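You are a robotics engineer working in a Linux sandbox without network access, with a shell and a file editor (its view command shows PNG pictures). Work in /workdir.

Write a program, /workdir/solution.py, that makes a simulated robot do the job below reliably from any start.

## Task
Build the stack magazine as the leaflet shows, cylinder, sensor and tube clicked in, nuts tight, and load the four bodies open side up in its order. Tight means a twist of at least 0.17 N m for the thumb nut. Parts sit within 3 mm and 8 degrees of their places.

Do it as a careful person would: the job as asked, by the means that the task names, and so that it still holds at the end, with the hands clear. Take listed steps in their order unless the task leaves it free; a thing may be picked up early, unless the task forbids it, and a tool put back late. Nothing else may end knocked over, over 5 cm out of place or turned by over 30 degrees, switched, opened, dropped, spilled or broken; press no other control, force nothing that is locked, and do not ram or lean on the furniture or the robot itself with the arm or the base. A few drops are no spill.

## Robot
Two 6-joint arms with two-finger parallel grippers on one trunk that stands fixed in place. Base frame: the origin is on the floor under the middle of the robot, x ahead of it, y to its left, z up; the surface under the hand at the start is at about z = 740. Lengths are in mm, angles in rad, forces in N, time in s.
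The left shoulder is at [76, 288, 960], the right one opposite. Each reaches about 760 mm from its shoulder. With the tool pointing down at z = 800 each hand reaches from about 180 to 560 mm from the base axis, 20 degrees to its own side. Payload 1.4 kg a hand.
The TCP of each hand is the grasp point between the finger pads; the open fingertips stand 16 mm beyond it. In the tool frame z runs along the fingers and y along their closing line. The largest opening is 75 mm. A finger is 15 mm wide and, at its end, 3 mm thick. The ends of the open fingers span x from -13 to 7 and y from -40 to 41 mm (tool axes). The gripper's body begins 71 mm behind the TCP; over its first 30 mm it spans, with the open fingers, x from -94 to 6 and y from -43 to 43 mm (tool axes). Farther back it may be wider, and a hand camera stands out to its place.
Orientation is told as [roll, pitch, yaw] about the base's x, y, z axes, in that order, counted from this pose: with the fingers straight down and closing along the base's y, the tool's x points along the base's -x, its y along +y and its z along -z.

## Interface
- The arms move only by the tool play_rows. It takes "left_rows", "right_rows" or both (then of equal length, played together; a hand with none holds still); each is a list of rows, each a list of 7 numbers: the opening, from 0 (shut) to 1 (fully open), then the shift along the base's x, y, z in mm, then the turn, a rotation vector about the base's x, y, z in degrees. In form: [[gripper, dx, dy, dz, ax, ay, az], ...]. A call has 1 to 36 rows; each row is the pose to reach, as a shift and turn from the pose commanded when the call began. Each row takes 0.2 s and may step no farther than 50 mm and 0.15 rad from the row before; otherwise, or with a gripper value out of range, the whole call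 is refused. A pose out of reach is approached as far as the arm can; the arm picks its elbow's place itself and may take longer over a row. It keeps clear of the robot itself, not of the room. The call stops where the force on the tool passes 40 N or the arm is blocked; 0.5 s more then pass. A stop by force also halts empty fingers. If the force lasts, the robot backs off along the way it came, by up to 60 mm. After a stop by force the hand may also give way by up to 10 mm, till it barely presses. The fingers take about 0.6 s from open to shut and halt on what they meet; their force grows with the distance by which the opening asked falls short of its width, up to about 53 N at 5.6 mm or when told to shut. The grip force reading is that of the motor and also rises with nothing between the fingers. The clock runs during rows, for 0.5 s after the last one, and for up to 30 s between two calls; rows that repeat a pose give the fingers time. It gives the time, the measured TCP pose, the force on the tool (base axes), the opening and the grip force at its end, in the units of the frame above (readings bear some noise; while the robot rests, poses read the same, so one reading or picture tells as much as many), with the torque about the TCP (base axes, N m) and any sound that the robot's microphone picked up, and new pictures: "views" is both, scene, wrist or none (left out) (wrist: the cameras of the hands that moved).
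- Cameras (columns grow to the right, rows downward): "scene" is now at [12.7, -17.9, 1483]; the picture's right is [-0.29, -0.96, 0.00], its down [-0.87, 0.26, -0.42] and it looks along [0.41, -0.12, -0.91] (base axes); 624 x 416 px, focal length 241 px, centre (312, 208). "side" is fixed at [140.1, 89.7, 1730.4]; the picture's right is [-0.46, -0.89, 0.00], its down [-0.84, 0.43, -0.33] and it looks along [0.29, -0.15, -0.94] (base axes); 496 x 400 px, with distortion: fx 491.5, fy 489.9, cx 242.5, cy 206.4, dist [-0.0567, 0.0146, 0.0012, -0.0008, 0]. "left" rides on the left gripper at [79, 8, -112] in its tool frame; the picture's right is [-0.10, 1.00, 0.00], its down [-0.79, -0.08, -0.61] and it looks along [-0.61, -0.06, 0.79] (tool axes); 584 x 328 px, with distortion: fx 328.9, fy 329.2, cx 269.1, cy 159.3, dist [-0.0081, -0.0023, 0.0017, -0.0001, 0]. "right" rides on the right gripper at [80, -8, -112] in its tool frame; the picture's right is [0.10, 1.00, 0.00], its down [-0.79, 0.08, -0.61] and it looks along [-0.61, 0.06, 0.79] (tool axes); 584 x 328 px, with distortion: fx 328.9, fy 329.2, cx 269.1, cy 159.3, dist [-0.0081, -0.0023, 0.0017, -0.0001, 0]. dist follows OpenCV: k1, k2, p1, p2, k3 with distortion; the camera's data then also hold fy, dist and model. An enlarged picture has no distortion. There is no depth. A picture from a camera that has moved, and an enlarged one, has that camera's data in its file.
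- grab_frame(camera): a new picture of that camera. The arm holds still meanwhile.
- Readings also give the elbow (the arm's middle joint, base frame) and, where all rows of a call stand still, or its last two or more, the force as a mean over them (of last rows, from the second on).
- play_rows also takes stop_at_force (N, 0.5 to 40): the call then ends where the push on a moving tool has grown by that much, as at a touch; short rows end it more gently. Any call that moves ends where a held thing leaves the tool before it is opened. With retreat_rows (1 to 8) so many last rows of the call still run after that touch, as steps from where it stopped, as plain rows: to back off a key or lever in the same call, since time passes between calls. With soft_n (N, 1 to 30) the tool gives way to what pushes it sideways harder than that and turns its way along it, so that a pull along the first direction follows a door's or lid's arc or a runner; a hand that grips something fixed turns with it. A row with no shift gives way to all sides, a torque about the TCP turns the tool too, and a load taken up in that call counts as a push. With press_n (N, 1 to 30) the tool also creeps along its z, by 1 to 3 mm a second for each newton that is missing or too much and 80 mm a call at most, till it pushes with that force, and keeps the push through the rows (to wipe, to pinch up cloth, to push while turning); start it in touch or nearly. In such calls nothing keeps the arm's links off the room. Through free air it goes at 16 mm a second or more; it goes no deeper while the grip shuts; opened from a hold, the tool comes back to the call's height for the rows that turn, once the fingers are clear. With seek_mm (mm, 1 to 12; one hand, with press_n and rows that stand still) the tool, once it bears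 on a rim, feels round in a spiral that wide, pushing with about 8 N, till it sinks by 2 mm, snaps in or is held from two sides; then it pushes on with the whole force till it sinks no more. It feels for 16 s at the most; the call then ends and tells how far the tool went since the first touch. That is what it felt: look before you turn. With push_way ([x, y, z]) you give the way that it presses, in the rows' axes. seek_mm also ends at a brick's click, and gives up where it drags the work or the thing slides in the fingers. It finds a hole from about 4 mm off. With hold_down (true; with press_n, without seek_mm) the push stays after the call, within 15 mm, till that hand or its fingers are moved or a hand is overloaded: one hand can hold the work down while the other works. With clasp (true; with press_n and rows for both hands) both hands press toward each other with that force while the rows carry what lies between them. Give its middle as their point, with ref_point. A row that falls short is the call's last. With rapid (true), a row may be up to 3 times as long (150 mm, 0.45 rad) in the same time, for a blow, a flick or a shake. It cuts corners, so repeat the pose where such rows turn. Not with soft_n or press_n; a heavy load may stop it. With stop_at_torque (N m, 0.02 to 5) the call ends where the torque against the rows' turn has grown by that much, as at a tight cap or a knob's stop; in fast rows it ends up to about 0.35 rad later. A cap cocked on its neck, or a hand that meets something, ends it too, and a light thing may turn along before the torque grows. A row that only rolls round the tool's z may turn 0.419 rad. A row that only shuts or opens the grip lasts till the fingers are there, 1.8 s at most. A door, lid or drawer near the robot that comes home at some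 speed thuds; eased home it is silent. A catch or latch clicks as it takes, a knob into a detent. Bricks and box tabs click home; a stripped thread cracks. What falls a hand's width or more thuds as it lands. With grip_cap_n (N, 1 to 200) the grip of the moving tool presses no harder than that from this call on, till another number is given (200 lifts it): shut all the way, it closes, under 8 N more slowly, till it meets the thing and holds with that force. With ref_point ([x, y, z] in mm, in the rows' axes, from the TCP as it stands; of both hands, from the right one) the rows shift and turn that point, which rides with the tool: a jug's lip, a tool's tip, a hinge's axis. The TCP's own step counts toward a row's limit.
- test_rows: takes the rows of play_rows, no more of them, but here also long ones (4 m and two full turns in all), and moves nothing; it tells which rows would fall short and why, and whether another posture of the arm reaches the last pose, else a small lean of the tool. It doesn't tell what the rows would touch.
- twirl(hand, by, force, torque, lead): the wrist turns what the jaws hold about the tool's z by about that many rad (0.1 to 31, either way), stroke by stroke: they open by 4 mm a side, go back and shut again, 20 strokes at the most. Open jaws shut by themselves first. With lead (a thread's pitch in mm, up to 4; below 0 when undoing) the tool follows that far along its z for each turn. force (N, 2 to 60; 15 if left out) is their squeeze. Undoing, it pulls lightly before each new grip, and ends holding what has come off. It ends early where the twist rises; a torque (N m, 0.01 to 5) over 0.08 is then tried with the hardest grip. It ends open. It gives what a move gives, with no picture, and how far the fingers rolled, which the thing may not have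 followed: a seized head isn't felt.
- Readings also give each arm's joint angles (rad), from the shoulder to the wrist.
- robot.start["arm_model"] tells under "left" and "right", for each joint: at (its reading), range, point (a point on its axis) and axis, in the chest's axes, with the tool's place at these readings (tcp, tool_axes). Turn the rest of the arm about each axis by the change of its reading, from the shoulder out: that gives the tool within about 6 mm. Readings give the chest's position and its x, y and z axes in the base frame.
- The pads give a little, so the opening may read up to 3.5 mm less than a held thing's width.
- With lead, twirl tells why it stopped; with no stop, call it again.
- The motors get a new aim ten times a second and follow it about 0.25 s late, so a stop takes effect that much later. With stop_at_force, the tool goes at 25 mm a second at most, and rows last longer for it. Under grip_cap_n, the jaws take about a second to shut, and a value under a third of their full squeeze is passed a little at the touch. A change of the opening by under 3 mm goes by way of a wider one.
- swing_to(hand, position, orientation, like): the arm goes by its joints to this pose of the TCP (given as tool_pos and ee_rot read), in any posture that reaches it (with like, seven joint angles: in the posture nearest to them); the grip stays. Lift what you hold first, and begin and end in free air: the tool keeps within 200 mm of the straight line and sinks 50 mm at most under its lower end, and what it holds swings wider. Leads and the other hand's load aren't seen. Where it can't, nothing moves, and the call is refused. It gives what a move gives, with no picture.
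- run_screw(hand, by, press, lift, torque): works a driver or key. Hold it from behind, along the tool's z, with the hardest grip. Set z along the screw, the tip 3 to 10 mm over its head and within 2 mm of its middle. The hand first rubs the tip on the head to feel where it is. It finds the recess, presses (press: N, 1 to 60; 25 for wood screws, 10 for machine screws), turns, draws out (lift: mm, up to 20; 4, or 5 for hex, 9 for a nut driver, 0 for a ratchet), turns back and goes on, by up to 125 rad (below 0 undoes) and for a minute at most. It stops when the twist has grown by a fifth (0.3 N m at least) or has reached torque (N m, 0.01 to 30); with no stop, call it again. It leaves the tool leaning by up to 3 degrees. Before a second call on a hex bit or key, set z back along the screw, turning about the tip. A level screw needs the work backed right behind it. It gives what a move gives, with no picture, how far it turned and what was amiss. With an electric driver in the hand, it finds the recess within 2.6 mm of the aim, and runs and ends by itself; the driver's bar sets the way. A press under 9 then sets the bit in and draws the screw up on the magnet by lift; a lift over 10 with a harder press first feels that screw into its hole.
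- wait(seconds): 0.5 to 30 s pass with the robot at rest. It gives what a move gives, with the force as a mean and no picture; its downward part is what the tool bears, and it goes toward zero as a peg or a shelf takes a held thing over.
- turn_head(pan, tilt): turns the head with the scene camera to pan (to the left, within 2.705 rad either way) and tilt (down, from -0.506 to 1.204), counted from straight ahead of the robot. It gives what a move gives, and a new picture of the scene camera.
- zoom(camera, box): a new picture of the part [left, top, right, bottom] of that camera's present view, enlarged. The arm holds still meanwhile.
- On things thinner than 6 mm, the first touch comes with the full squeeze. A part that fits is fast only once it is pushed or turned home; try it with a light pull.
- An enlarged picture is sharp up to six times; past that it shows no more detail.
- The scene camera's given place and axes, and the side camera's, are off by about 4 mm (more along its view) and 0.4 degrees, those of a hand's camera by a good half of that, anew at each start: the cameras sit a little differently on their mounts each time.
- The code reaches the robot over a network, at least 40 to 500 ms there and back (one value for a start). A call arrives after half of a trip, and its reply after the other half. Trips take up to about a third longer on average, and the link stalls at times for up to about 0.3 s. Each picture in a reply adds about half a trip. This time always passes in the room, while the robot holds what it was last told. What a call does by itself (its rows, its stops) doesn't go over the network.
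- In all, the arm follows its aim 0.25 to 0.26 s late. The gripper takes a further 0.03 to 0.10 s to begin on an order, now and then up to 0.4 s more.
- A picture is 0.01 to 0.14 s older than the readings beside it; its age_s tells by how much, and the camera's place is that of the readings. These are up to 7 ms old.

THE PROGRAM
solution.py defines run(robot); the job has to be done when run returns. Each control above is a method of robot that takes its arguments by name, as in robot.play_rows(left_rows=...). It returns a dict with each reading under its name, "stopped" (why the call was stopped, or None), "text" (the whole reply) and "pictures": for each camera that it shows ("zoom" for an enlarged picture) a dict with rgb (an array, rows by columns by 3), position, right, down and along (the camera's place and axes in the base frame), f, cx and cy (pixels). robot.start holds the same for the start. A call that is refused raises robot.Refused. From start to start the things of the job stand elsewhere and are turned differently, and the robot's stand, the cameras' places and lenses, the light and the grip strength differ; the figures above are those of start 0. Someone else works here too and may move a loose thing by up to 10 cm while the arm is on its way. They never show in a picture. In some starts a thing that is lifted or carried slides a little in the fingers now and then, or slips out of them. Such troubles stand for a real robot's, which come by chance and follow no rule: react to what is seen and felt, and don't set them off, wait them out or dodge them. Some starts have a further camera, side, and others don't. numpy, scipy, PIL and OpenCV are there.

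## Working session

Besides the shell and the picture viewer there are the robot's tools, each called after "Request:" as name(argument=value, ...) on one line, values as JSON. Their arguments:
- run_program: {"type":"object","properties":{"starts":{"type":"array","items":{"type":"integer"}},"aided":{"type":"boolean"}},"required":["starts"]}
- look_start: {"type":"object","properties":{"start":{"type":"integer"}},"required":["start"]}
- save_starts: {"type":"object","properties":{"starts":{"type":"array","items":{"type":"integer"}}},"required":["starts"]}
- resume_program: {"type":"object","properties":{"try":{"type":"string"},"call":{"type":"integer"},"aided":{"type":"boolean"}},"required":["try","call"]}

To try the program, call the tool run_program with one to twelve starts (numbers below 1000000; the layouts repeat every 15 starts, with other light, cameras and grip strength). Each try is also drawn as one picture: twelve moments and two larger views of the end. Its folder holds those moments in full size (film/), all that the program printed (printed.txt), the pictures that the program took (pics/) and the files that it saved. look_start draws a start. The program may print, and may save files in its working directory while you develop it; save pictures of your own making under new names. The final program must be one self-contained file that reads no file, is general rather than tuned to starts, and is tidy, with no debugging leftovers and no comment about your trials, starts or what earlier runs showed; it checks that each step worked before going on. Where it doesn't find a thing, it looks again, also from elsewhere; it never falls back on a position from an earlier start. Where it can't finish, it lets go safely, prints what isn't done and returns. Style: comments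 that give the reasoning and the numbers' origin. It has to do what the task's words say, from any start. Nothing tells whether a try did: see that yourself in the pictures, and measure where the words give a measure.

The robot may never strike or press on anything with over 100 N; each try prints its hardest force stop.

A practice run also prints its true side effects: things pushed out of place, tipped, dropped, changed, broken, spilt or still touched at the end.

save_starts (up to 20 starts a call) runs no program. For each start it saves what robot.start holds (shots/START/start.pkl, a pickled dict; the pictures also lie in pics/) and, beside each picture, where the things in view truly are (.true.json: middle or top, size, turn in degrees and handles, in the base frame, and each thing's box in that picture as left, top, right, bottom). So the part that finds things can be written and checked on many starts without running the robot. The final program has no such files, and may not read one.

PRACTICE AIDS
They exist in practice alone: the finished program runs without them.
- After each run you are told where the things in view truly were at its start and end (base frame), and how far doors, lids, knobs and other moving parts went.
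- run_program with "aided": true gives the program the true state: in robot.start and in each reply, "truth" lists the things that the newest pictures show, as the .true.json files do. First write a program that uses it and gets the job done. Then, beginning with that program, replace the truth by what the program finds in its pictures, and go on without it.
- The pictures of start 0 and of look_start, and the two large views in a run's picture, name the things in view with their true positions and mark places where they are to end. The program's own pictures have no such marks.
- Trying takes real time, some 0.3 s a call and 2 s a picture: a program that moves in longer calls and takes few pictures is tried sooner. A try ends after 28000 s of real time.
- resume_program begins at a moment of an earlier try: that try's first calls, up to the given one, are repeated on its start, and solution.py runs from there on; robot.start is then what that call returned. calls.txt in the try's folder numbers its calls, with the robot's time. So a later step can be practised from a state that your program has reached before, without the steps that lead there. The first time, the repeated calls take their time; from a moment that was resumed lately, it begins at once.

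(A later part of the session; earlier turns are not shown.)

```bash
cd /workdir && cat src/10_geometry.py src/20_shapes.py src/30_parts.py
```

```text
import functools
import itertools

import cv2
import numpy as np
from scipy import ndimage
from scipy.spatial.transform import Rotation

# ---------------------------------------------------------------------------
# Geometry. Lengths are in mm, angles in rad; a pose is a 4 x 4 matrix.
# ---------------------------------------------------------------------------

DEG = np.pi / 180
EX, EY, EZ = np.eye(3)
DOWN = np.diag([-1.0, 1.0, -1.0])  # the tool's axes at roll = pitch = yaw = 0


def unit(v):
    return v / np.maximum(np.linalg.norm(v, axis=-1, keepdims=True), 1e-9)


def norm(v):
    return float(np.linalg.norm(v))


def wrap(angle, period=2 * np.pi):
    return (angle + period / 2) % period - period / 2


def rot(vector):
    return cv2.Rodrigues(np.array(vector, float))[0]


def rotvec(matrix):
    return Rotation.from_matrix(matrix[:3, :3]).as_rotvec()


def pose(position=(0, 0, 0), axes=None):
    out = np.eye(4)
    out[:3, 3] = position
    if axes is not None:
        out[:3, :3] = axes
    return out


def flat_pose(x, y, z, yaw):
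    c, s = np.cos(yaw), np.sin(yaw)
    return np.array([[c, -s, 0, x], [s, c, 0, y], [0, 0, 1, z], [0, 0, 0, 1.0]])


def inv(p):
    return pose(-p[:3, :3].T @ p[:3, 3], p[:3, :3].T)


def apply(p, points):
    return np.asarray(points, float) @ p[:3, :3].T + p[:3, 3]


def shifted(p, shift):
    return pose(p[:3, 3] + shift, p[:3, :3])


def yaw_of(p):
    return float(np.arctan2(p[1, 0] - p[0, 1], p[0, 0] + p[1, 1]))


def tilt_of(p):
    return float(np.arccos(np.clip(p[2, 2], -1, 1)))


def step_pose(step):
    """The pose of a small step: a shift and a rotation vector."""
    return pose(step[:3], rot(step[3:]))


def pose_step(p):
    return np.r_[p[:3, 3], rotvec(p)]


def skew(v):
    return np.array([[0, -v[2], v[1]], [v[2], 0, -v[0]], [-v[1], v[0], 0.0]])


def adjoint(p):
    """Turns a small step in the frame p into the same step in p's parent frame."""
    out = np.zeros((6, 6))
    out[:3, :3] = out[3:, 3:] = p[:3, :3]
    out[:3, 3:] = skew(p[:3, 3]) @ p[:3, :3]
    return out


def between(a, b, share):
    turn = rot(share * rotvec(b[:3, :3] @ a[:3, :3].T))
    return pose(a[:3, 3] + share * (b[:3, 3] - a[:3, 3]), turn @ a[:3, :3])


def spread(shift, turn):
    """The covariance of a small step with these deviations along and about its axes."""
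    return np.diag(np.r_[np.ones(3) * shift, np.ones(3) * turn] ** 2)


# ---------------------------------------------------------------------------
# Shapes: convex solids with bores, their edges, and what a ray meets.
# ---------------------------------------------------------------------------

# Each material's colour as a share of the table's brightness, read off pictures. Bare metal
# mirrors its surroundings, so its edges are sought with either sign of contrast.
COLOURS = {
    "table": (1.0, 1.0, 1.0), "metal": (0.85, 0.92, 1.05), "black": (0.15, 0.15, 0.18),
    "finger": (0.27, 0.27, 0.27), "white": (1.15, 1.15, 1.2), "label": (1.2, 1.2, 1.25),
    "yellow": (1.05, 0.85, 0.15), "brass": (0.8, 0.68, 0.35), "blue": (0.1, 0.35, 0.9),
    "red": (0.6, 0.12, 0.12), "hole": (0.3, 0.3, 0.3),
    "purple": (0.4, 0.18, 0.6), "teal": (0.1, 0.5, 0.5),
}
MATERIALS = list(COLOURS)
PALETTE = np.array(list(COLOURS.values()))
TABLE, METAL, BLACK, FINGER = range(4)


class Solid:
    """The space inside some planes and, if a radius is given, inside a round wall."""

    def __init__(self, normals, offsets, material, corners, centre=None, axis=None, radius=None):
        self.normals, self.offsets = np.array(normals, float), np.array(offsets, float)
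        self.material, self.corners = MATERIALS.index(material), corners
        self.centre, self.axis, self.radius = centre, axis, radius
        self.bores = []

    def span(self, eye, rays):
        """Where rays enter and leave the solid, and the surface normals there."""
        slope = rays @ self.normals.T
        slope[np.abs(slope) < 1e-9] = 1e-9
        t = (self.offsets - self.normals @ eye) / slope
        enter, leave = np.where(slope < 0, t, -1e9), np.where(slope > 0, t, 1e9)
        n_in, n_out = self.normals[enter.argmax(1)], self.normals[leave.argmin(1)]
        enter, leave = enter.max(1), leave.min(1)
        if self.radius:
            o = eye - self.centre
            o = o - self.axis * (o @ self.axis)
            d = rays - np.outer(rays @ self.axis, self.axis)
            a, b = (d * d).sum(1) + 1e-12, d @ o
            square = b * b - a * (o @ o - self.radius ** 2)
            root = np.sqrt(np.maximum(square, 0))
            t0, t1 = (-b - root) / a, np.where(square > 0, (-b + root) / a, -1e9)
            n_in = np.where((t0 > enter)[:, None], (o + d * t0[:, None]) / self.radius, n_in)
            n_out = np.where((t1 < leave)[:, None], (o + d * t1[:, None]) / self.radius, n_out)
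            enter, leave = np.maximum(enter, t0), np.minimum(leave, t1)
        return enter, leave, n_in, n_out

    def hit(self, eye, rays):
        enter, leave, normal, _ = self.span(eye, rays)
        material = np.full(len(rays), self.material)
        for bore in self.bores:
            b0, b1, _, wall = bore.span(eye, rays)
            inside = (b0 <= enter + 1e-6) & (enter < b1)
            enter = np.where(inside, b1, enter)
            normal = np.where(inside[:, None], -wall, normal)
            material[inside] = bore.material
        return np.where((enter < leave) & (enter > 0), enter, np.inf), normal, material

    def walls(self, eye, rays):
        """How many times each ray passes through the wall of a pipe."""
        enter, leave, _, _ = self.span(eye, rays)
        b0, b1, _, _ = self.bores[0].span(eye, rays)
        return np.where(b0 < b1, 1 * (b0 > enter) + (b1 < leave), 1) * (enter < leave)


def spokes(axis, count):
    """Unit vectors, evenly spread round one of the three axes."""
    angle = np.arange(count)[:, None] * 2 * np.pi / count
    first = np.roll(axis, 1)
    return np.cos(angle) * first + np.sin(angle) * np.cross(axis, first)


def round_solid(start, axis, length, radius, material):
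    start = np.array(start, float)
    rim = start + radius * spokes(axis, 16)
    return Solid([-axis, axis], [-axis @ start, axis @ start + length], material,
                 np.r_[rim, rim + length * axis], start, axis, radius)


class Shape:
    """A rigid thing: solids that hide what lies behind them, and the edges that they show."""

    def __init__(self, spacing, clear=False):
        self.spacing = spacing  # mm between two probes along an edge
        self.clear = clear  # a see-through pipe: it hides nothing, and each wall adds blue
        self.solids, self.barrels = [], []
        self.points, self.tangents = np.zeros((0, 3)), np.zeros((0, 3))

    @property
    def corners(self):
        return np.concatenate([solid.corners for solid in self.solids])

    def count(self, length):
        return max(1, int(round(length / self.spacing)))

    def line(self, a, b):
        a, b = np.array(a, float), np.array(b, float)
        n = self.count(norm(b - a))
        self.points = np.r_[self.points, a + np.outer((np.arange(n) + 0.5) / n, b - a)]
        self.tangents = np.r_[self.tangents, np.tile(unit(b - a), (n, 1))]

    def circle(self, centre, axis, radius):
        out = spokes(axis, max(12, self.count(2 * np.pi * radius)))
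        self.points = np.r_[self.points, centre + radius * out]
        self.tangents = np.r_[self.tangents, np.cross(axis, out)]

    def loft(self, lower, upper, material):
        """The convex solid between two outlines with matching corners."""
        middle = (lower.mean(0) + upper.mean(0)) / 2
        faces = [lower[:3], upper[:3], *zip(lower, upper, np.roll(lower, -1, 0))]
        normals = [unit(np.cross(b - a, c - a)) for a, b, c in faces]
        normals = [n * np.sign(n @ (face[0] - middle)) for n, face in zip(normals, faces)]
        offsets = [n @ face[0] for n, face in zip(normals, faces)]
        self.solids.append(Solid(normals, offsets, material, np.r_[lower, upper]))
        for k in range(len(lower)):
            self.line(lower[k - 1], lower[k])
            self.line(upper[k - 1], upper[k])
            self.line(lower[k], upper[k])

    def prism(self, outline, low, high, material, axis=2):
        """A convex outline, in the two other axes, drawn out along one axis."""
        outline = np.array(outline, float)
        self.loft(np.insert(outline, axis, low, 1), np.insert(outline, axis, high, 1), material)

    def box(self, x, y, z, material):
        self.prism([(x[0], y[0]), (x[1], y[0]), (x[1], y[1]), (x[0], y[1])], *z, material)

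    def rod(self, start, length, radius, material, axis=EZ):
        solid = round_solid(start, axis, length, radius, material)
        self.solids.append(solid)
        self.barrels.append((solid.centre, axis, length, radius, self.count(length)))
        self.circle(solid.centre, axis, radius)
        self.circle(solid.centre + length * axis, axis, radius)

    def bore(self, start, length, radius, material):
        """An upright hole in the solid that was added last."""
        hole = round_solid(np.subtract(start, 0.01 * EZ), EZ, length + 0.02, radius, material)
        self.solids[-1].bores.append(hole)
        self.circle(np.array(start, float), EZ, radius)
        self.circle(start + length * EZ, EZ, radius)

    def edges(self, eye):
        """Points and tangents of all edges, with the outlines of round walls as seen from eye."""
        points, tangents = [self.points], [self.tangents]
        for start, axis, length, radius, n in self.barrels:
            out = eye - start - axis * ((eye - start) @ axis)
            cos = min(radius / max(norm(out), 1e-6), 1.0)
            for side in (-1, 1):
                rim = unit(out) * cos + side * np.sqrt(1 - cos ** 2) * np.cross(axis, unit(out))
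                points.append(start + radius * rim + np.outer((np.arange(n) + 0.5) / n, length * axis))
                tangents.append(np.tile(axis, (n, 1)))
        return np.concatenate(points), np.concatenate(tangents)


def cast(items, rays):
    """What rays from the camera meet first; items are (shape, pose in the camera's frame)."""
    depth, normal = np.full(len(rays), np.inf), np.zeros((len(rays), 3))
    material = np.full(len(rays), TABLE)
    for shape, place in items:
        eye, local = inv(place)[:3, 3], rays @ place[:3, :3]
        for solid in () if shape.clear else shape.solids:
            t, n, m = solid.hit(eye, local)
            nearer = t < depth
            depth[nearer], material[nearer] = t[nearer], m[nearer]
            normal[nearer] = n[nearer] @ place[:3, :3].T
    return depth, normal, material


# ---------------------------------------------------------------------------
# The parts, measured by fitting these shapes to close pictures from many sides. Each has its
# origin under its middle. Rounded edges make boxes look 0.3 to 0.4 mm smaller all round.
# ---------------------------------------------------------------------------

STUDS = ((-45.0, 58.0), (-45.0, -58.0))
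STUD_TOP = 63.0


def add_pocket(shape, x, y, floor, top):
    """Four 4 mm walls with a lead-in chamfer round the given inner span."""
    for axis, span, ends in ((0, x, y), (1, (y[0] - 4, y[1] + 4), x)):
        for end, way in zip(ends, (-1, 1)):
            shape.prism([(end, floor), (end + 4 * way, floor), (end + 4 * way, top),
                         (end + 1.2 * way, top), (end, top - 1.75)], *span, "black", axis)


def base_shape():
    """+x points to the cylinder's end, +y to the sensor's side."""
    s = Shape(3.0)
    s.box((-121.4, 121.4), (-69.3, 69.3), (1.0, 8.2), "metal")
    s.box((-120, 117.3), (-29, 29), (8.2, 12.7), "metal")
    for way in (-1, 1):
        y = sorted((21.3 * way, 28.7 * way))
        s.box((-73.7, 35.0), y, (12.7, 37.4), "black")
        s.box((-119.85, -73.7), y, (12.7, 19.35), "black")
    for x, y in STUDS:
        s.rod((x, y, 8.2), 29.6, 7.9, "metal")
        s.rod((x, y, 37.8), 24.2, 2.97, "metal")
    s.box((-120, -113.3), (-20.7, 20.7), (12.7, 23.6), "black")
    s.box((31.6, 35.2), (-21.3, 21.3), (12.7, 23.6), "black")
    s.box((36, 116.7), (-15.45, 15.45), (12.7, 18.45), "metal")
    add_pocket(s, (39.5, 112.3), (-11.4, 11.4), 18.45, 24.75)
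    add_pocket(s, (-110.6, -85.6), (37.5, 54.45), 8.2, 15.65)
    s.box((25, 95.1), (-55.1, -41), (8.2, 8.25), "label")
    return s


def pusher_shape():
    s = Shape(1.5)
    s.box((-26.7, 5.9), (-19.75, 19.75), (0.3, 21.6), "white")
    s.box((5.9, 26.8), (-19.8, 19.8), (0.3, 12.8), "white")
    s.bore((18, 0, 4), 8.8, 4.72, "hole")
    return s


def cylinder_shape():
    """The rod points along -x; the pin under its brass end enters the pusher's hole."""
    s = Shape(1.5)
    for x in ((-24.1, -10.7), (33.7, 47.1)):
        s.box(x, (-10.75, 10.75), (0.4, 21.5), "metal")
    for x in (-17.5, 40.5):
        s.rod((x, 0, 21.5), 8.9, 4.5, "metal")
        s.rod((x, 0, 30.4), 1.4, 4.55, "blue")
        s.bore((x, 0, 30.4), 1.4, 3.35, "hole")
    s.rod((-10.7, 0, 11), 44.4, 9.0, "metal", EX)
    s.rod((-37.7, 0, 11), 13.6, 3.0, "metal", EX)
    s.box((-47.3, -37.7), (-4.7, 4.7), (8.4, 14.8), "brass")
    s.rod((-42.5, 0, 2.2), 6.2, 3.35, "metal")
    return s


def sensor_shape():
    """The red window is on the -y face."""
    s = Shape(1.2)
    s.box((-11.7, 11.7), (-7.7, 7.7), (0.4, 33.6), "yellow")
    s.rod((0, 0, 33.6), 8.0, 3.8, "metal")
    s.box((-6.9, 6.9), (-8.3, -7.7), (16, 30), "red")
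    return s


def bridge_shape():
    s = Shape(2.5)
    x, y, cut = 27.85, 69.9, 6.4
    s.prism([(x, y - cut), (x - cut, y), (cut - x, y), (-x, y - cut),
             (-x, cut - y), (cut - x, -y), (x - cut, -y), (x, cut - y)], 0.2, 13.9, "black")
    s.bore((0, 0, 5), 8.9, 24.5, "black")
    s.bore((0, 0, 0.2), 4.9, 21.4, "black")
    for way in (-1, 1):
        s.bore((0, 58 * way, 0.2), 13.7, 3.6, "black")
    return s


def nut_shape():
    s = Shape(1.0)
    s.rod((0, 0, 0.2), 11.7, 10.85, "brass")
    s.bore((0, 0, 0.2), 11.7, 3.35, "hole")
    return s


def tube_shape():
    s = Shape(2.0, clear=True)
    s.rod((0, 0, 0), 84, 24, "blue")
    s.bore((0, 0, 0), 84, 21.8, "blue")
    s.barrels.append((np.zeros(3), EZ, 84, 21.8, s.count(84)))
    return s


def body_shape(colour):
    s = Shape(1.5)
    s.rod((0, 0, 0.2), 24.7, 20, colour)
    s.bore((0, 0, 4), 20.9, 17.3, "hole")
    s.rod((0, 0, 4), 20.7, 12.4, colour)
    s.bore((0, 0, 4), 20.7, 10.85, "hole")
    return s


class Kind:
    """A kind of part: its shape, how many turns about its upright leave it the same, and its holds.

    A hold is the point to put the pads on, the line along which they close, the width there and
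    a cost. Holds that cost 1 or more serve only to move the part about on the table.
    """

    def __init__(self, shape, symmetry, *holds):
        self.shape, self.holds = shape, holds
        self.spins = np.array([flat_pose(0, 0, 0, 2 * np.pi * k / symmetry) for k in range(symmetry)])
        self.height = shape.corners[:, 2].max()
        self.radius = np.linalg.norm(shape.corners[:, :2], axis=1).max()


ROUND = 24
BODY_COLOURS = ("purple", "yellow", "teal")
KINDS = {
    "base": Kind(base_shape(), 1),
    # In the channel there is room for the fingers only on the pusher's high block.
    "pusher": Kind(pusher_shape(), 1, ((-10.4, 0, 20.5), EX, 33, 0), ((0, 0, 8), EX, 54, 1.2),
                   ((-5, 0, 9), EY, 40, 1)),
    "cylinder": Kind(cylinder_shape(), 1, ((40.4, 0, 14.5), EY, 22, 0), ((-17.4, 0, 14.5), EY, 22, 0.3),
                     ((11.5, 0, 9), EY, 18, 1)),
    "sensor": Kind(sensor_shape(), 1, ((0, 0, 21), EX, 24, 0), ((0, 0, 21), EY, 16, 0.2)),
    "bridge": Kind(bridge_shape(), 2, ((0, 0, 8), EX, 56, 0)),
    "nut": Kind(nut_shape(), ROUND, ((0, 0, 8), EY, 22, 0)),
    "tube": Kind(tube_shape(), ROUND, ((0, 0, 40), EY, 48, 0)),
    # The fingers don't fit into the tube, so they leave a body's lower half free.
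    **{colour + " body": Kind(body_shape(colour), ROUND, ((0, 0, 20), EY, 40, 0), ((0, 0, 10), EY, 40, 1))
       for colour in BODY_COLOURS},
}
```

```bash
cd /workdir && cat src/40_vision.py src/50_arm.py src/60_world.py
```

```text
# ---------------------------------------------------------------------------
# Vision: fit a shape's edges to a picture.
# ---------------------------------------------------------------------------

class View:
    """A picture with its lens, and the camera's place as the robot reads it."""

    def __init__(self, picture):
        self.rgb = np.asarray(picture["rgb"], np.float32)
        self.size = np.array(self.rgb.shape[1::-1])
        self.f = np.array([picture["f"], picture.get("fy", picture["f"])], float)
        self.centre = np.array([picture["cx"], picture["cy"]]) - 0.5  # pixel 0 spans 0 to 1
        self.dist = np.array(picture.get("dist", np.zeros(5)), float)
        axes = np.c_[picture["right"], picture["down"], picture["along"]]
        self.pose = pose(picture["position"], Rotation.from_matrix(axes).as_matrix())

    def project(self, points):
        """Pixels of points that are given in the camera's frame."""
        xy = points[..., :2] / np.maximum(points[..., 2:], 1.0)
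        if self.dist.any():
            k1, k2, p1, p2, _ = self.dist
            x, y = xy[..., 0], xy[..., 1]
            r2 = np.minimum(x * x + y * y, 2.0)  # the polynomial folds back far outside the picture
            gain = 1 + r2 * (k1 + k2 * r2)
            xy = np.stack([x * gain + 2 * p1 * x * y + p2 * (r2 + 2 * x * x),
                           y * gain + 2 * p2 * x * y + p1 * (r2 + 2 * y * y)], -1)
        return xy * self.f + self.centre

    def inside(self, pixels, margin=0.0):
        return ((pixels >= margin) & (pixels <= self.size - 1 - margin)).all(-1)

    def sample(self, pixels):
        pixels = pixels.astype(np.float32)
        return cv2.remap(self.rgb, pixels[..., 0], pixels[..., 1], cv2.INTER_LINEAR,
                         borderMode=cv2.BORDER_REPLICATE)


class Probes:
    """The edge points of a shape that a view should show, and what lies to either side of each."""

    def __init__(self, view, shape, place, others=(), reach=0.0):
        self.view = view
        local, tangents = shape.edges(inv(place)[:3, 3])
        points = apply(place, local)
        pixels = view.project(points)
        index = np.flatnonzero(view.inside(pixels, 3) & (points[:, 2] > 30))
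        points, pixels, tangents = points[index], pixels[index], tangents[index] @ place[:3, :3].T
        along = view.project(points + 0.1 * tangents) - pixels
        scale = view.f[0] / points[:, 2]  # pixels to the mm
        stretch = np.linalg.norm(along, axis=1) / (0.1 * scale)
        normals = unit(along)[:, ::-1] * [1, -1]
        # Rays 1.2 pixels (0.25 mm at least) to either side tell which materials meet at the edge.
        aside = np.c_[normals, np.zeros(len(index))] * np.maximum(0.25, 1.2 / scale)[:, None]
        rays = unit(np.concatenate([points, points - aside, points + aside]))
        depth, faces, stuff = (a.reshape(3, len(index), *a.shape[1:])
                               for a in cast([(shape, place), *others], rays))
        distance = np.linalg.norm(points, axis=1)
        keep = (depth[0] > distance - 0.3) & (stretch > 0.3)
        keep &= (depth[1:] > distance - 4 - 3 / scale).all(0)
        same = stuff[1] == stuff[2]
        crease = same & ((faces[1] * faces[2]).sum(1) < 0.8) & ~np.isin(stuff[1], (TABLE, BLACK, FINGER))
        contrast = PALETTE[stuff[2]] - PALETTE[stuff[1]]
        strength = np.linalg.norm(contrast, axis=1)
        signed = strength > np.where((stuff[1:] == METAL).any(0), 0.7, 0.25)
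        dim = np.isin(stuff[1:], (BLACK, FINGER)).all(0)
        # Creases are rounded and metal has highlights, so outlines of known contrast count most.
        # Where a wall meets a floor, its shadow smears the edge.
        weight = np.where(signed, 1.0, np.where(same, 0.25, 0.35))
        corner = ~same & (depth[1:] < distance + 1.5 + 3 / scale).all(0)
        weight *= np.where(corner & ((faces[1] * faces[2]).sum(1) < 0.8), 0.4, 1.0)
        if shape.clear:
            walls = shape.solids[0].walls(inv(place)[:3, 3], rays @ place[:3, :3]).reshape(3, -1)
            keep &= (walls[1] != walls[2]) & same
            signed, weight = np.ones_like(keep), np.where(walls[1:].min(0) == 0, 1.0, 0.6)
            contrast = np.outer(walls[2] - walls[1], (-0.75, -0.1, 0.6))  # bluer, on light or dark
        else:
            keep &= (~same | crease) & ~dim
        if others:
            # The outline of a thing in front (a finger, mostly) would be taken for the edge.
            wide = np.c_[normals, np.zeros(len(index))] * np.maximum(0.8, min(reach, 6) / scale)[:, None]
            front = cast(others, unit(np.concatenate([points - wide, points + wide])))[0]
            keep &= front.reshape(2, -1).min(0) > distance - 8
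        self.index, self.local = index[keep], local[index[keep]]
        self.pixels, self.normals, self.scale = pixels[keep], normals[keep], scale[keep]
        self.signed, self.contrast = signed[keep], unit(contrast[keep])
        self.sides = stuff[1:, keep]
        self.weight = (weight * np.minimum(1.0, stretch))[keep]

    def __len__(self):
        return len(self.index)

    def respond(self, reach, blur=1.0):
        """The edge's strength (grey levels a pixel) at each whole offset along the normals."""
        pad = int(3 * blur + 1)
        offsets = np.arange(-reach - pad, reach + pad + 1.0)
        pixels = self.pixels[:, None] + offsets[:, None] * self.normals[:, None]
        along = (self.normals[:, ::-1] * [1, -1])[:, None]
        profile = sum(self.view.sample(pixels + k * along) for k in (-1.2, 0, 1.2)) / 3
        slope = ndimage.gaussian_filter1d(profile, blur, axis=1, order=1)[:, pad:-pad]
        strength = np.where(self.signed[:, None], np.einsum("nkc,nc->nk", slope, self.contrast),
                            np.linalg.norm(slope, axis=2))
        return np.maximum(strength, 0)

    def scan(self, reach):
        """Finds each probe's candidate edges, to a fraction of a pixel."""
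        s = self.respond(reach)
        left, mid, right = s[:, :-2], s[:, 1:-1], s[:, 2:]
        peak = (mid > left) & (mid >= right) & (mid > 2.5)  # about three times the grain
        fraction = 0.5 * (left - right) / np.minimum(left - 2 * mid + right, -1e-6)
        self.offsets = np.arange(1.0 - reach, reach) + np.where(peak, fraction, 0)
        self.peaks = np.where(peak, mid, 0)

    def misses(self, pixels, width):
        """How far the best edge lies from these pixels along the normals, and its strength."""
        gaps = self.offsets - ((pixels - self.pixels) * self.normals).sum(1)[:, None]
        best = (self.peaks ** 0.7 * np.exp(-0.5 * (gaps / np.reshape(width, (-1, 1))) ** 2)).argmax(1)
        rows = np.arange(len(best))
        return gaps[rows, best], self.peaks[rows, best]

    def slopes(self, place):
        """How each probe moves along its normal with a small step of the shape in its own frame."""
        points = apply(place, self.local)
        n = self.normals * self.view.f
        push = np.c_[n, -(n * points[:, :2]).sum(1) / points[:, 2]] / points[:, 2:]
        push = push @ place[:3, :3]
        return np.c_[push, np.cross(self.local, push)]


def best_shift(view, probes, reach):
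    """The shift in the picture, up to reach pixels, that lays the probes on the most edges."""
    stride = max(1.5, reach / 22)
    smooth = cv2.GaussianBlur(view.rgb, (0, 0), 0.8 * stride)
    slope = np.stack([cv2.Sobel(smooth, -1, 1, 0), cv2.Sobel(smooth, -1, 0, 1)], -1) * stride / 8
    steps = np.arange(-round(reach / stride), round(reach / stride) + 1) * stride
    shifts = np.stack(np.meshgrid(steps, steps), -1).reshape(-1, 2)
    score = np.zeros(len(shifts))
    chosen = np.arange(0, len(probes), max(1, len(probes) // 250))
    for k in chosen:
        at = np.rint(probes.pixels[k] + shifts).astype(int)
        seen = view.inside(at)
        across = slope[at[seen, 1], at[seen, 0]] @ probes.normals[k]
        s = across @ probes.contrast[k] if probes.signed[k] else np.linalg.norm(across, axis=1)
        score[seen] += probes.weight[k] * np.tanh(s / 20)  # a strong edge counts no more than a fair one
    return shifts[score.argmax()], score.max() / probes.weight[chosen].sum()


class Fit:
    """A shape's pose in the camera's frame, fitted to views that share the camera's place.

    guess and cov are the prior: a pose, and the covariance of a small step in the shape's frame.
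    others(place) lists what else is in sight. support is the share of the edges that was found.
    """

    def __init__(self, views, shape, guess, cov, others=lambda place: (), start=None):
        self.views, self.shape, self.guess, self.others = views, shape, guess, others
        self.prior = np.linalg.inv(cov)
        self.place = guess if start is None else start
        self.information, self.support, self.length = np.zeros((6, 6)), 0.0, 0.0

    def solve(self, slopes, gaps, weights):
        offset = pose_step(inv(self.guess) @ self.place)
        self.information = slopes.T @ (slopes * weights[:, None])
        step = np.linalg.solve(self.information + self.prior,
                               slopes.T @ (gaps * weights) - self.prior @ offset)
        self.place = self.place @ step_pose(step)

    def search(self, reach):
        """Moves the shape as far as reach pixels across the first view, to its best match."""
        view = self.views[0]
        probes = Probes(view, self.shape, self.place, self.others(self.place))
        if len(probes) >= 8:
            shift, _ = best_shift(view, probes, reach)
            for _ in range(2):
                moved = view.project(apply(self.place, probes.local)) - probes.pixels
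                self.solve(probes.slopes(self.place), ((shift - moved) * probes.normals).sum(1),
                           np.full(len(probes), 4.0 / len(probes)))
        return self

    def refine(self, widths):
        """Draws the shape onto the edges that lie within each of these widths (mm) in turn."""
        for width in widths:
            sets = [Probes(v, self.shape, self.place, self.others(self.place), 4) for v in self.views]
            self.probes = sets = [p for p in sets if len(p)]
            if sum(map(len, sets)) < 8:
                self.support = self.length = 0.0
                break
            for p in sets:
                p.scan(int(min(40, 2.5 * width * np.median(p.scale) + 3)))
            for _ in range(3):
                slopes, gaps, weights, found = [], [], [], []
                for p in sets:
                    pixels = p.view.project(apply(self.place, p.local))
                    band = np.maximum(width * p.scale, 0.8)
                    gap, strength = p.misses(pixels, band)
                    trust = strength / (strength + 6) / (1 + (gap / (0.7 * band)) ** 2) ** 2
                    # An edge is good to about 0.3 pixels, the model to 0.15 mm.
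                    variance = 0.3 ** 2 + (max(0.15, 0.3 * width) * p.scale) ** 2
                    slopes.append(p.slopes(self.place))
                    gaps.append(gap)
                    weights.append(p.weight * trust / variance / 6)  # neighbours share their errors
                    found.append((strength > 0) & (np.abs(gap) < np.maximum(0.6 * p.scale, 1.0)))
                self.solve(*map(np.concatenate, (slopes, gaps, weights)))
            counts = np.concatenate([p.weight ** 2 for p in sets])
            self.support = float(counts @ np.concatenate(found) / counts.sum())
            self.length = float(counts @ np.concatenate(found) * self.shape.spacing / len(sets))
        return self

    @property
    def cov(self):
        return np.linalg.inv(self.information + self.prior)


# ---------------------------------------------------------------------------
# The arm's kinematics. The lengths come from robot.start["arm_model"].
# ---------------------------------------------------------------------------

HANDS = ("left", "right")
SHOULDERS = {"left": np.array([60.0, 300.0, 960.0]), "right": np.array([60.0, -300.0, 960.0])}
UPPER_ARM, FOREARM, WRIST_LINK, SHOULDER_OUT = 264.0, 252.25, 74.0, 20.0
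FOREARM_BEND = 0.2402  # the forearm's line against its joint's zero
WRIST_IN_TOOL = np.array([-44.0, 0.0, -166.3])  # where the last two axes cross
# Swing, shoulder, elbow, pitch, sway, roll. The elbow's lower end is where the arm is stretched.
JOINT_LOW = np.array([-2.5, -1.536, FOREARM_BEND, -1.536, -1.536, -2.059])
JOINT_HIGH = np.array([2.5, 2.059, 3.054, 1.536, 1.536, 2.059])


def posture(hand, tools):
    """Joint angles, points on the joints' axes and those axes, for one tool pose or many."""
    tools = np.asarray(tools)
    x, z = tools[..., :3, 0], tools[..., :3, 2]
    wrist = tools[..., :3, 3] + tools[..., :3, :3] @ WRIST_IN_TOOL
    foot = np.broadcast_to(SHOULDERS[hand], wrist.shape)
    out = unit((wrist - foot) * [1, 1, 0])
    across = np.cross(EZ, out)
    sway = np.arcsin(np.clip((z * across).sum(-1), -1, 1))
    link = unit(z - across * np.sin(sway)[..., None])
    sway_axis = np.cross(across, link)
    roll = np.arctan2((np.cross(sway_axis, x) * z).sum(-1), (sway_axis * x).sum(-1))
    shoulder, pitch_point = foot + SHOULDER_OUT * out, wrist - WRIST_LINK * link
    far, high = ((pitch_point - shoulder) * out).sum(-1), (pitch_point - shoulder)[..., 2]
    cos = (far ** 2 + high ** 2 - UPPER_ARM ** 2 - FOREARM ** 2) / (2 * UPPER_ARM * FOREARM)
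    bend = np.arccos(np.clip(cos, -1, 1))
    lift = np.arctan2(far, high) - np.arctan2(FOREARM * np.sin(bend), UPPER_ARM + FOREARM * np.cos(bend))
    elbow = shoulder + UPPER_ARM * (np.sin(lift)[..., None] * out + np.cos(lift)[..., None] * EZ)
    pitch = wrap(np.arctan2((link * out).sum(-1), link[..., 2]) - lift - bend - FOREARM_BEND)
    angles = np.stack([np.arctan2(out[..., 1], out[..., 0]), lift,
                       bend + FOREARM_BEND - np.maximum(cos - 1, 0), pitch, sway, roll], -1)
    points = np.stack([foot, shoulder, elbow, pitch_point, wrist, wrist], -2)
    axes = np.stack([np.broadcast_to(EZ, out.shape), across, across, across, sway_axis, z], -2)
    return angles, points, axes


def bend(tool, points, axes, turns):
    """The tool's pose after the joints have turned by so much."""
    for point, axis, turn in zip(points[::-1], axes[::-1], turns[::-1]):
        turning = rot(turn * axis)
        tool = pose(point - turning @ point, turning) @ tool
    return tool


# ---------------------------------------------------------------------------
# The hand, in the tool's frame.
# ---------------------------------------------------------------------------

FULL_OPENING = 75.0
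# A finger's cross sections, fitted to its outline in the hand's pictures: z, the x of its far
# edge, and its thickness. The edge on the camera's side is straight.
FINGER_SECTIONS = ((15.4, -4.7, 2.7), (6.7, -13.5, 4.35), (-10.8, -25.5, 7.35),
                   (-47.5, -54.8, 22.7), (-52.0, -75.0, 28.0))
FINGER_EDGE = 5.9


def hand_shape(opening):
    s = Shape(1.5)
    s.box((-104, 10), (-70, 70), (-85, -50), "finger")
    s.points, s.tangents = s.points[:0], s.tangents[:0]  # the palm only hides things
    for way in (-1, 1):
        pad = way * opening / 2
        rings = [np.array([(FINGER_EDGE, pad, z), (x, pad, z), (x, pad + way * thick, z),
                           (FINGER_EDGE, pad + way * thick, z)]) for z, x, thick in FINGER_SECTIONS]
        for lower, upper in zip(rings, rings[1:]):
            s.loft(lower, upper, "finger")
    return s


def hand_points(opening):
    """Points that hem in the hand: on the fingertips, on the fingers' roots, and on the rest."""
    def fingers(heights, spacing):
        points = []
        for z in heights:
            far = np.interp(-z, (-16, -7, 11, 44, 58), (-7, -15, -28, -60, -104))
            thick = np.interp(-z, (-16, -7, 11, 52), (3, 4.4, 7.4, 28))
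            points += itertools.product(np.linspace(far, 7, int((7 - far) / spacing) + 2),
                                        np.outer((-1, 1), (opening / 2, opening / 2 + thick)).flat, [z])
        return np.array(points)

    palm = list(itertools.product(np.linspace(-104, 8, 7), np.linspace(-68, 68, 8), [-58]))
    camera = list(itertools.product((70, 86, 102), (-24, 0, 24), (-102, -130)))
    wrist = [(-44, 0, z) + radius * spokes(EZ, 20) for z, radius in ((-145, 60), (-160, 85), (-230, 85))]
    return fingers(range(16, -12, -3), 4), fingers(range(-17, -53, -7), 8), np.vstack([palm, camera, *wrist])


# ---------------------------------------------------------------------------
# What is known of the room.
# ---------------------------------------------------------------------------

TABLE_Z = 740.0


class Trouble(Exception):
    """A step didn't work. The job looks at the table anew and tries it again."""


class Belief:
    """A Kalman filter over the things' places and the errors of the arms and the head."""

    def __init__(self):
        self.mean, self.cov = np.zeros(0), np.zeros((0, 0))

    def add(self, deviations):
        """Makes room for further unknowns and gives their numbers."""
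        block = len(self.mean) + np.arange(len(deviations))
        self.mean, self.cov = np.pad(self.mean, (0, len(block))), np.pad(self.cov, (0, len(block)))
        self.fade(block, 0, deviations)
        return block

    def fade(self, block, kept, deviations):
        """Keeps that share of what is known of some unknowns, and adds fresh doubt."""
        self.mean[block] *= kept
        self.cov[block] *= kept
        self.cov[:, block] *= kept
        self.cov[block, block] += np.square(deviations)

    def absorb(self, slopes, expected, found, miss):
        """Takes in a fit whose covariance shrank from expected to found. miss() tells how far
        the fit lies from the belief; repeating the step makes up for the large turns."""
        gain = self.cov @ slopes.T @ np.linalg.inv(expected)
        left = miss() - slopes @ gain @ miss()
        for k in range(3):
            self.mean += gain @ (miss() - left * (k > 0))
        self.cov -= gain @ (expected - found) @ gain.T


class Thing:
    """A thing that lies on the table in the attitude rest, or sits at seat in the frame of host."""

    def __init__(self, belief, name, place):
        self.belief, self.name, self.kind, self.shape = belief, name, KINDS[name], KINDS[name].shape
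        self.block = belief.add(np.zeros(3))  # x, y, yaw
        self.host = self.seat = None
        self.lay(place, 10, 10 * DEG)

    def lay(self, place, shift, turn):
        """Notes a new place on the table, good to that shift and turn."""
        self.host = self.seat = None
        self.rest = pose((0, 0, place[2, 3]), place[:3, :3])
        self.belief.fade(self.block, 0, (shift, shift, turn))
        self.belief.mean[self.block[:2]] = place[:2, 3]

    def doubt(self, shift, turn):
        self.belief.fade((self.host or self).block, 1, (shift, shift, turn))

    @property
    def place(self):
        if self.host:
            return self.host.place @ self.seat
        x, y, yaw = self.belief.mean[self.block]
        return flat_pose(x, y, 0, yaw) @ self.rest

    def slopes(self):
        """How the thing moves in the room with each of the belief's unknowns."""
        if self.host:
            return self.host.slopes()
        out = np.zeros((6, len(self.belief.mean)))
        out[:, self.block] = adjoint(pose((*self.belief.mean[self.block[:2]], 0)))[:, [0, 1, 5]]
        return out


class Relief:
    """A map of how high things stand. What is free in it can be reached from straight above."""

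    CELL = 2.0
    ORIGIN = np.array([0.0, -800.0])
    # Room to spare (beside, beneath) for the fingertips, the fingers' roots and the rest of the hand.
    MARGINS = ((2, 1.5), (6, 4), (14, 8))

    def __init__(self, items):
        top = np.full((550, 800), TABLE_Z, np.float32)
        hulls = [apply(place, solid.corners) for shape, place in items for solid in shape.solids]
        for corners in sorted(hulls, key=lambda corners: corners[:, 2].max()):
            cells = np.rint((corners[:, :2] - self.ORIGIN) / self.CELL).astype(np.int32)
            cv2.fillConvexPoly(top, cv2.convexHull(cells[:, ::-1].copy()), float(corners[:, 2].max()))
        self.layers = []
        for beside, beneath in self.MARGINS:
            disc = cv2.getStructuringElement(cv2.MORPH_ELLIPSE, (int(2 * beside / self.CELL) + 1,) * 2)
            self.layers.append(cv2.dilate(top, disc) + beneath)

    def height(self, points, layer):
        cells = np.rint((points[..., :2] - self.ORIGIN) / self.CELL).astype(int)
        cells = np.clip(cells, 0, np.array(self.layers[0].shape) - 1)
        return self.layers[layer][cells[..., 0], cells[..., 1]]

    def clearance(self, tools, groups):
        """How far the tool could sink from each pose; groups has its points for each margin."""
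        tools, room = np.asarray(tools), []
        for layer, points in enumerate(groups):
            if len(points):
                points = points @ np.swapaxes(tools[..., :3, :3], -1, -2) + tools[..., None, :3, 3]
                room.append((points[..., 2] - self.height(points, layer)).min(-1))
        return np.min(room, 0)
```

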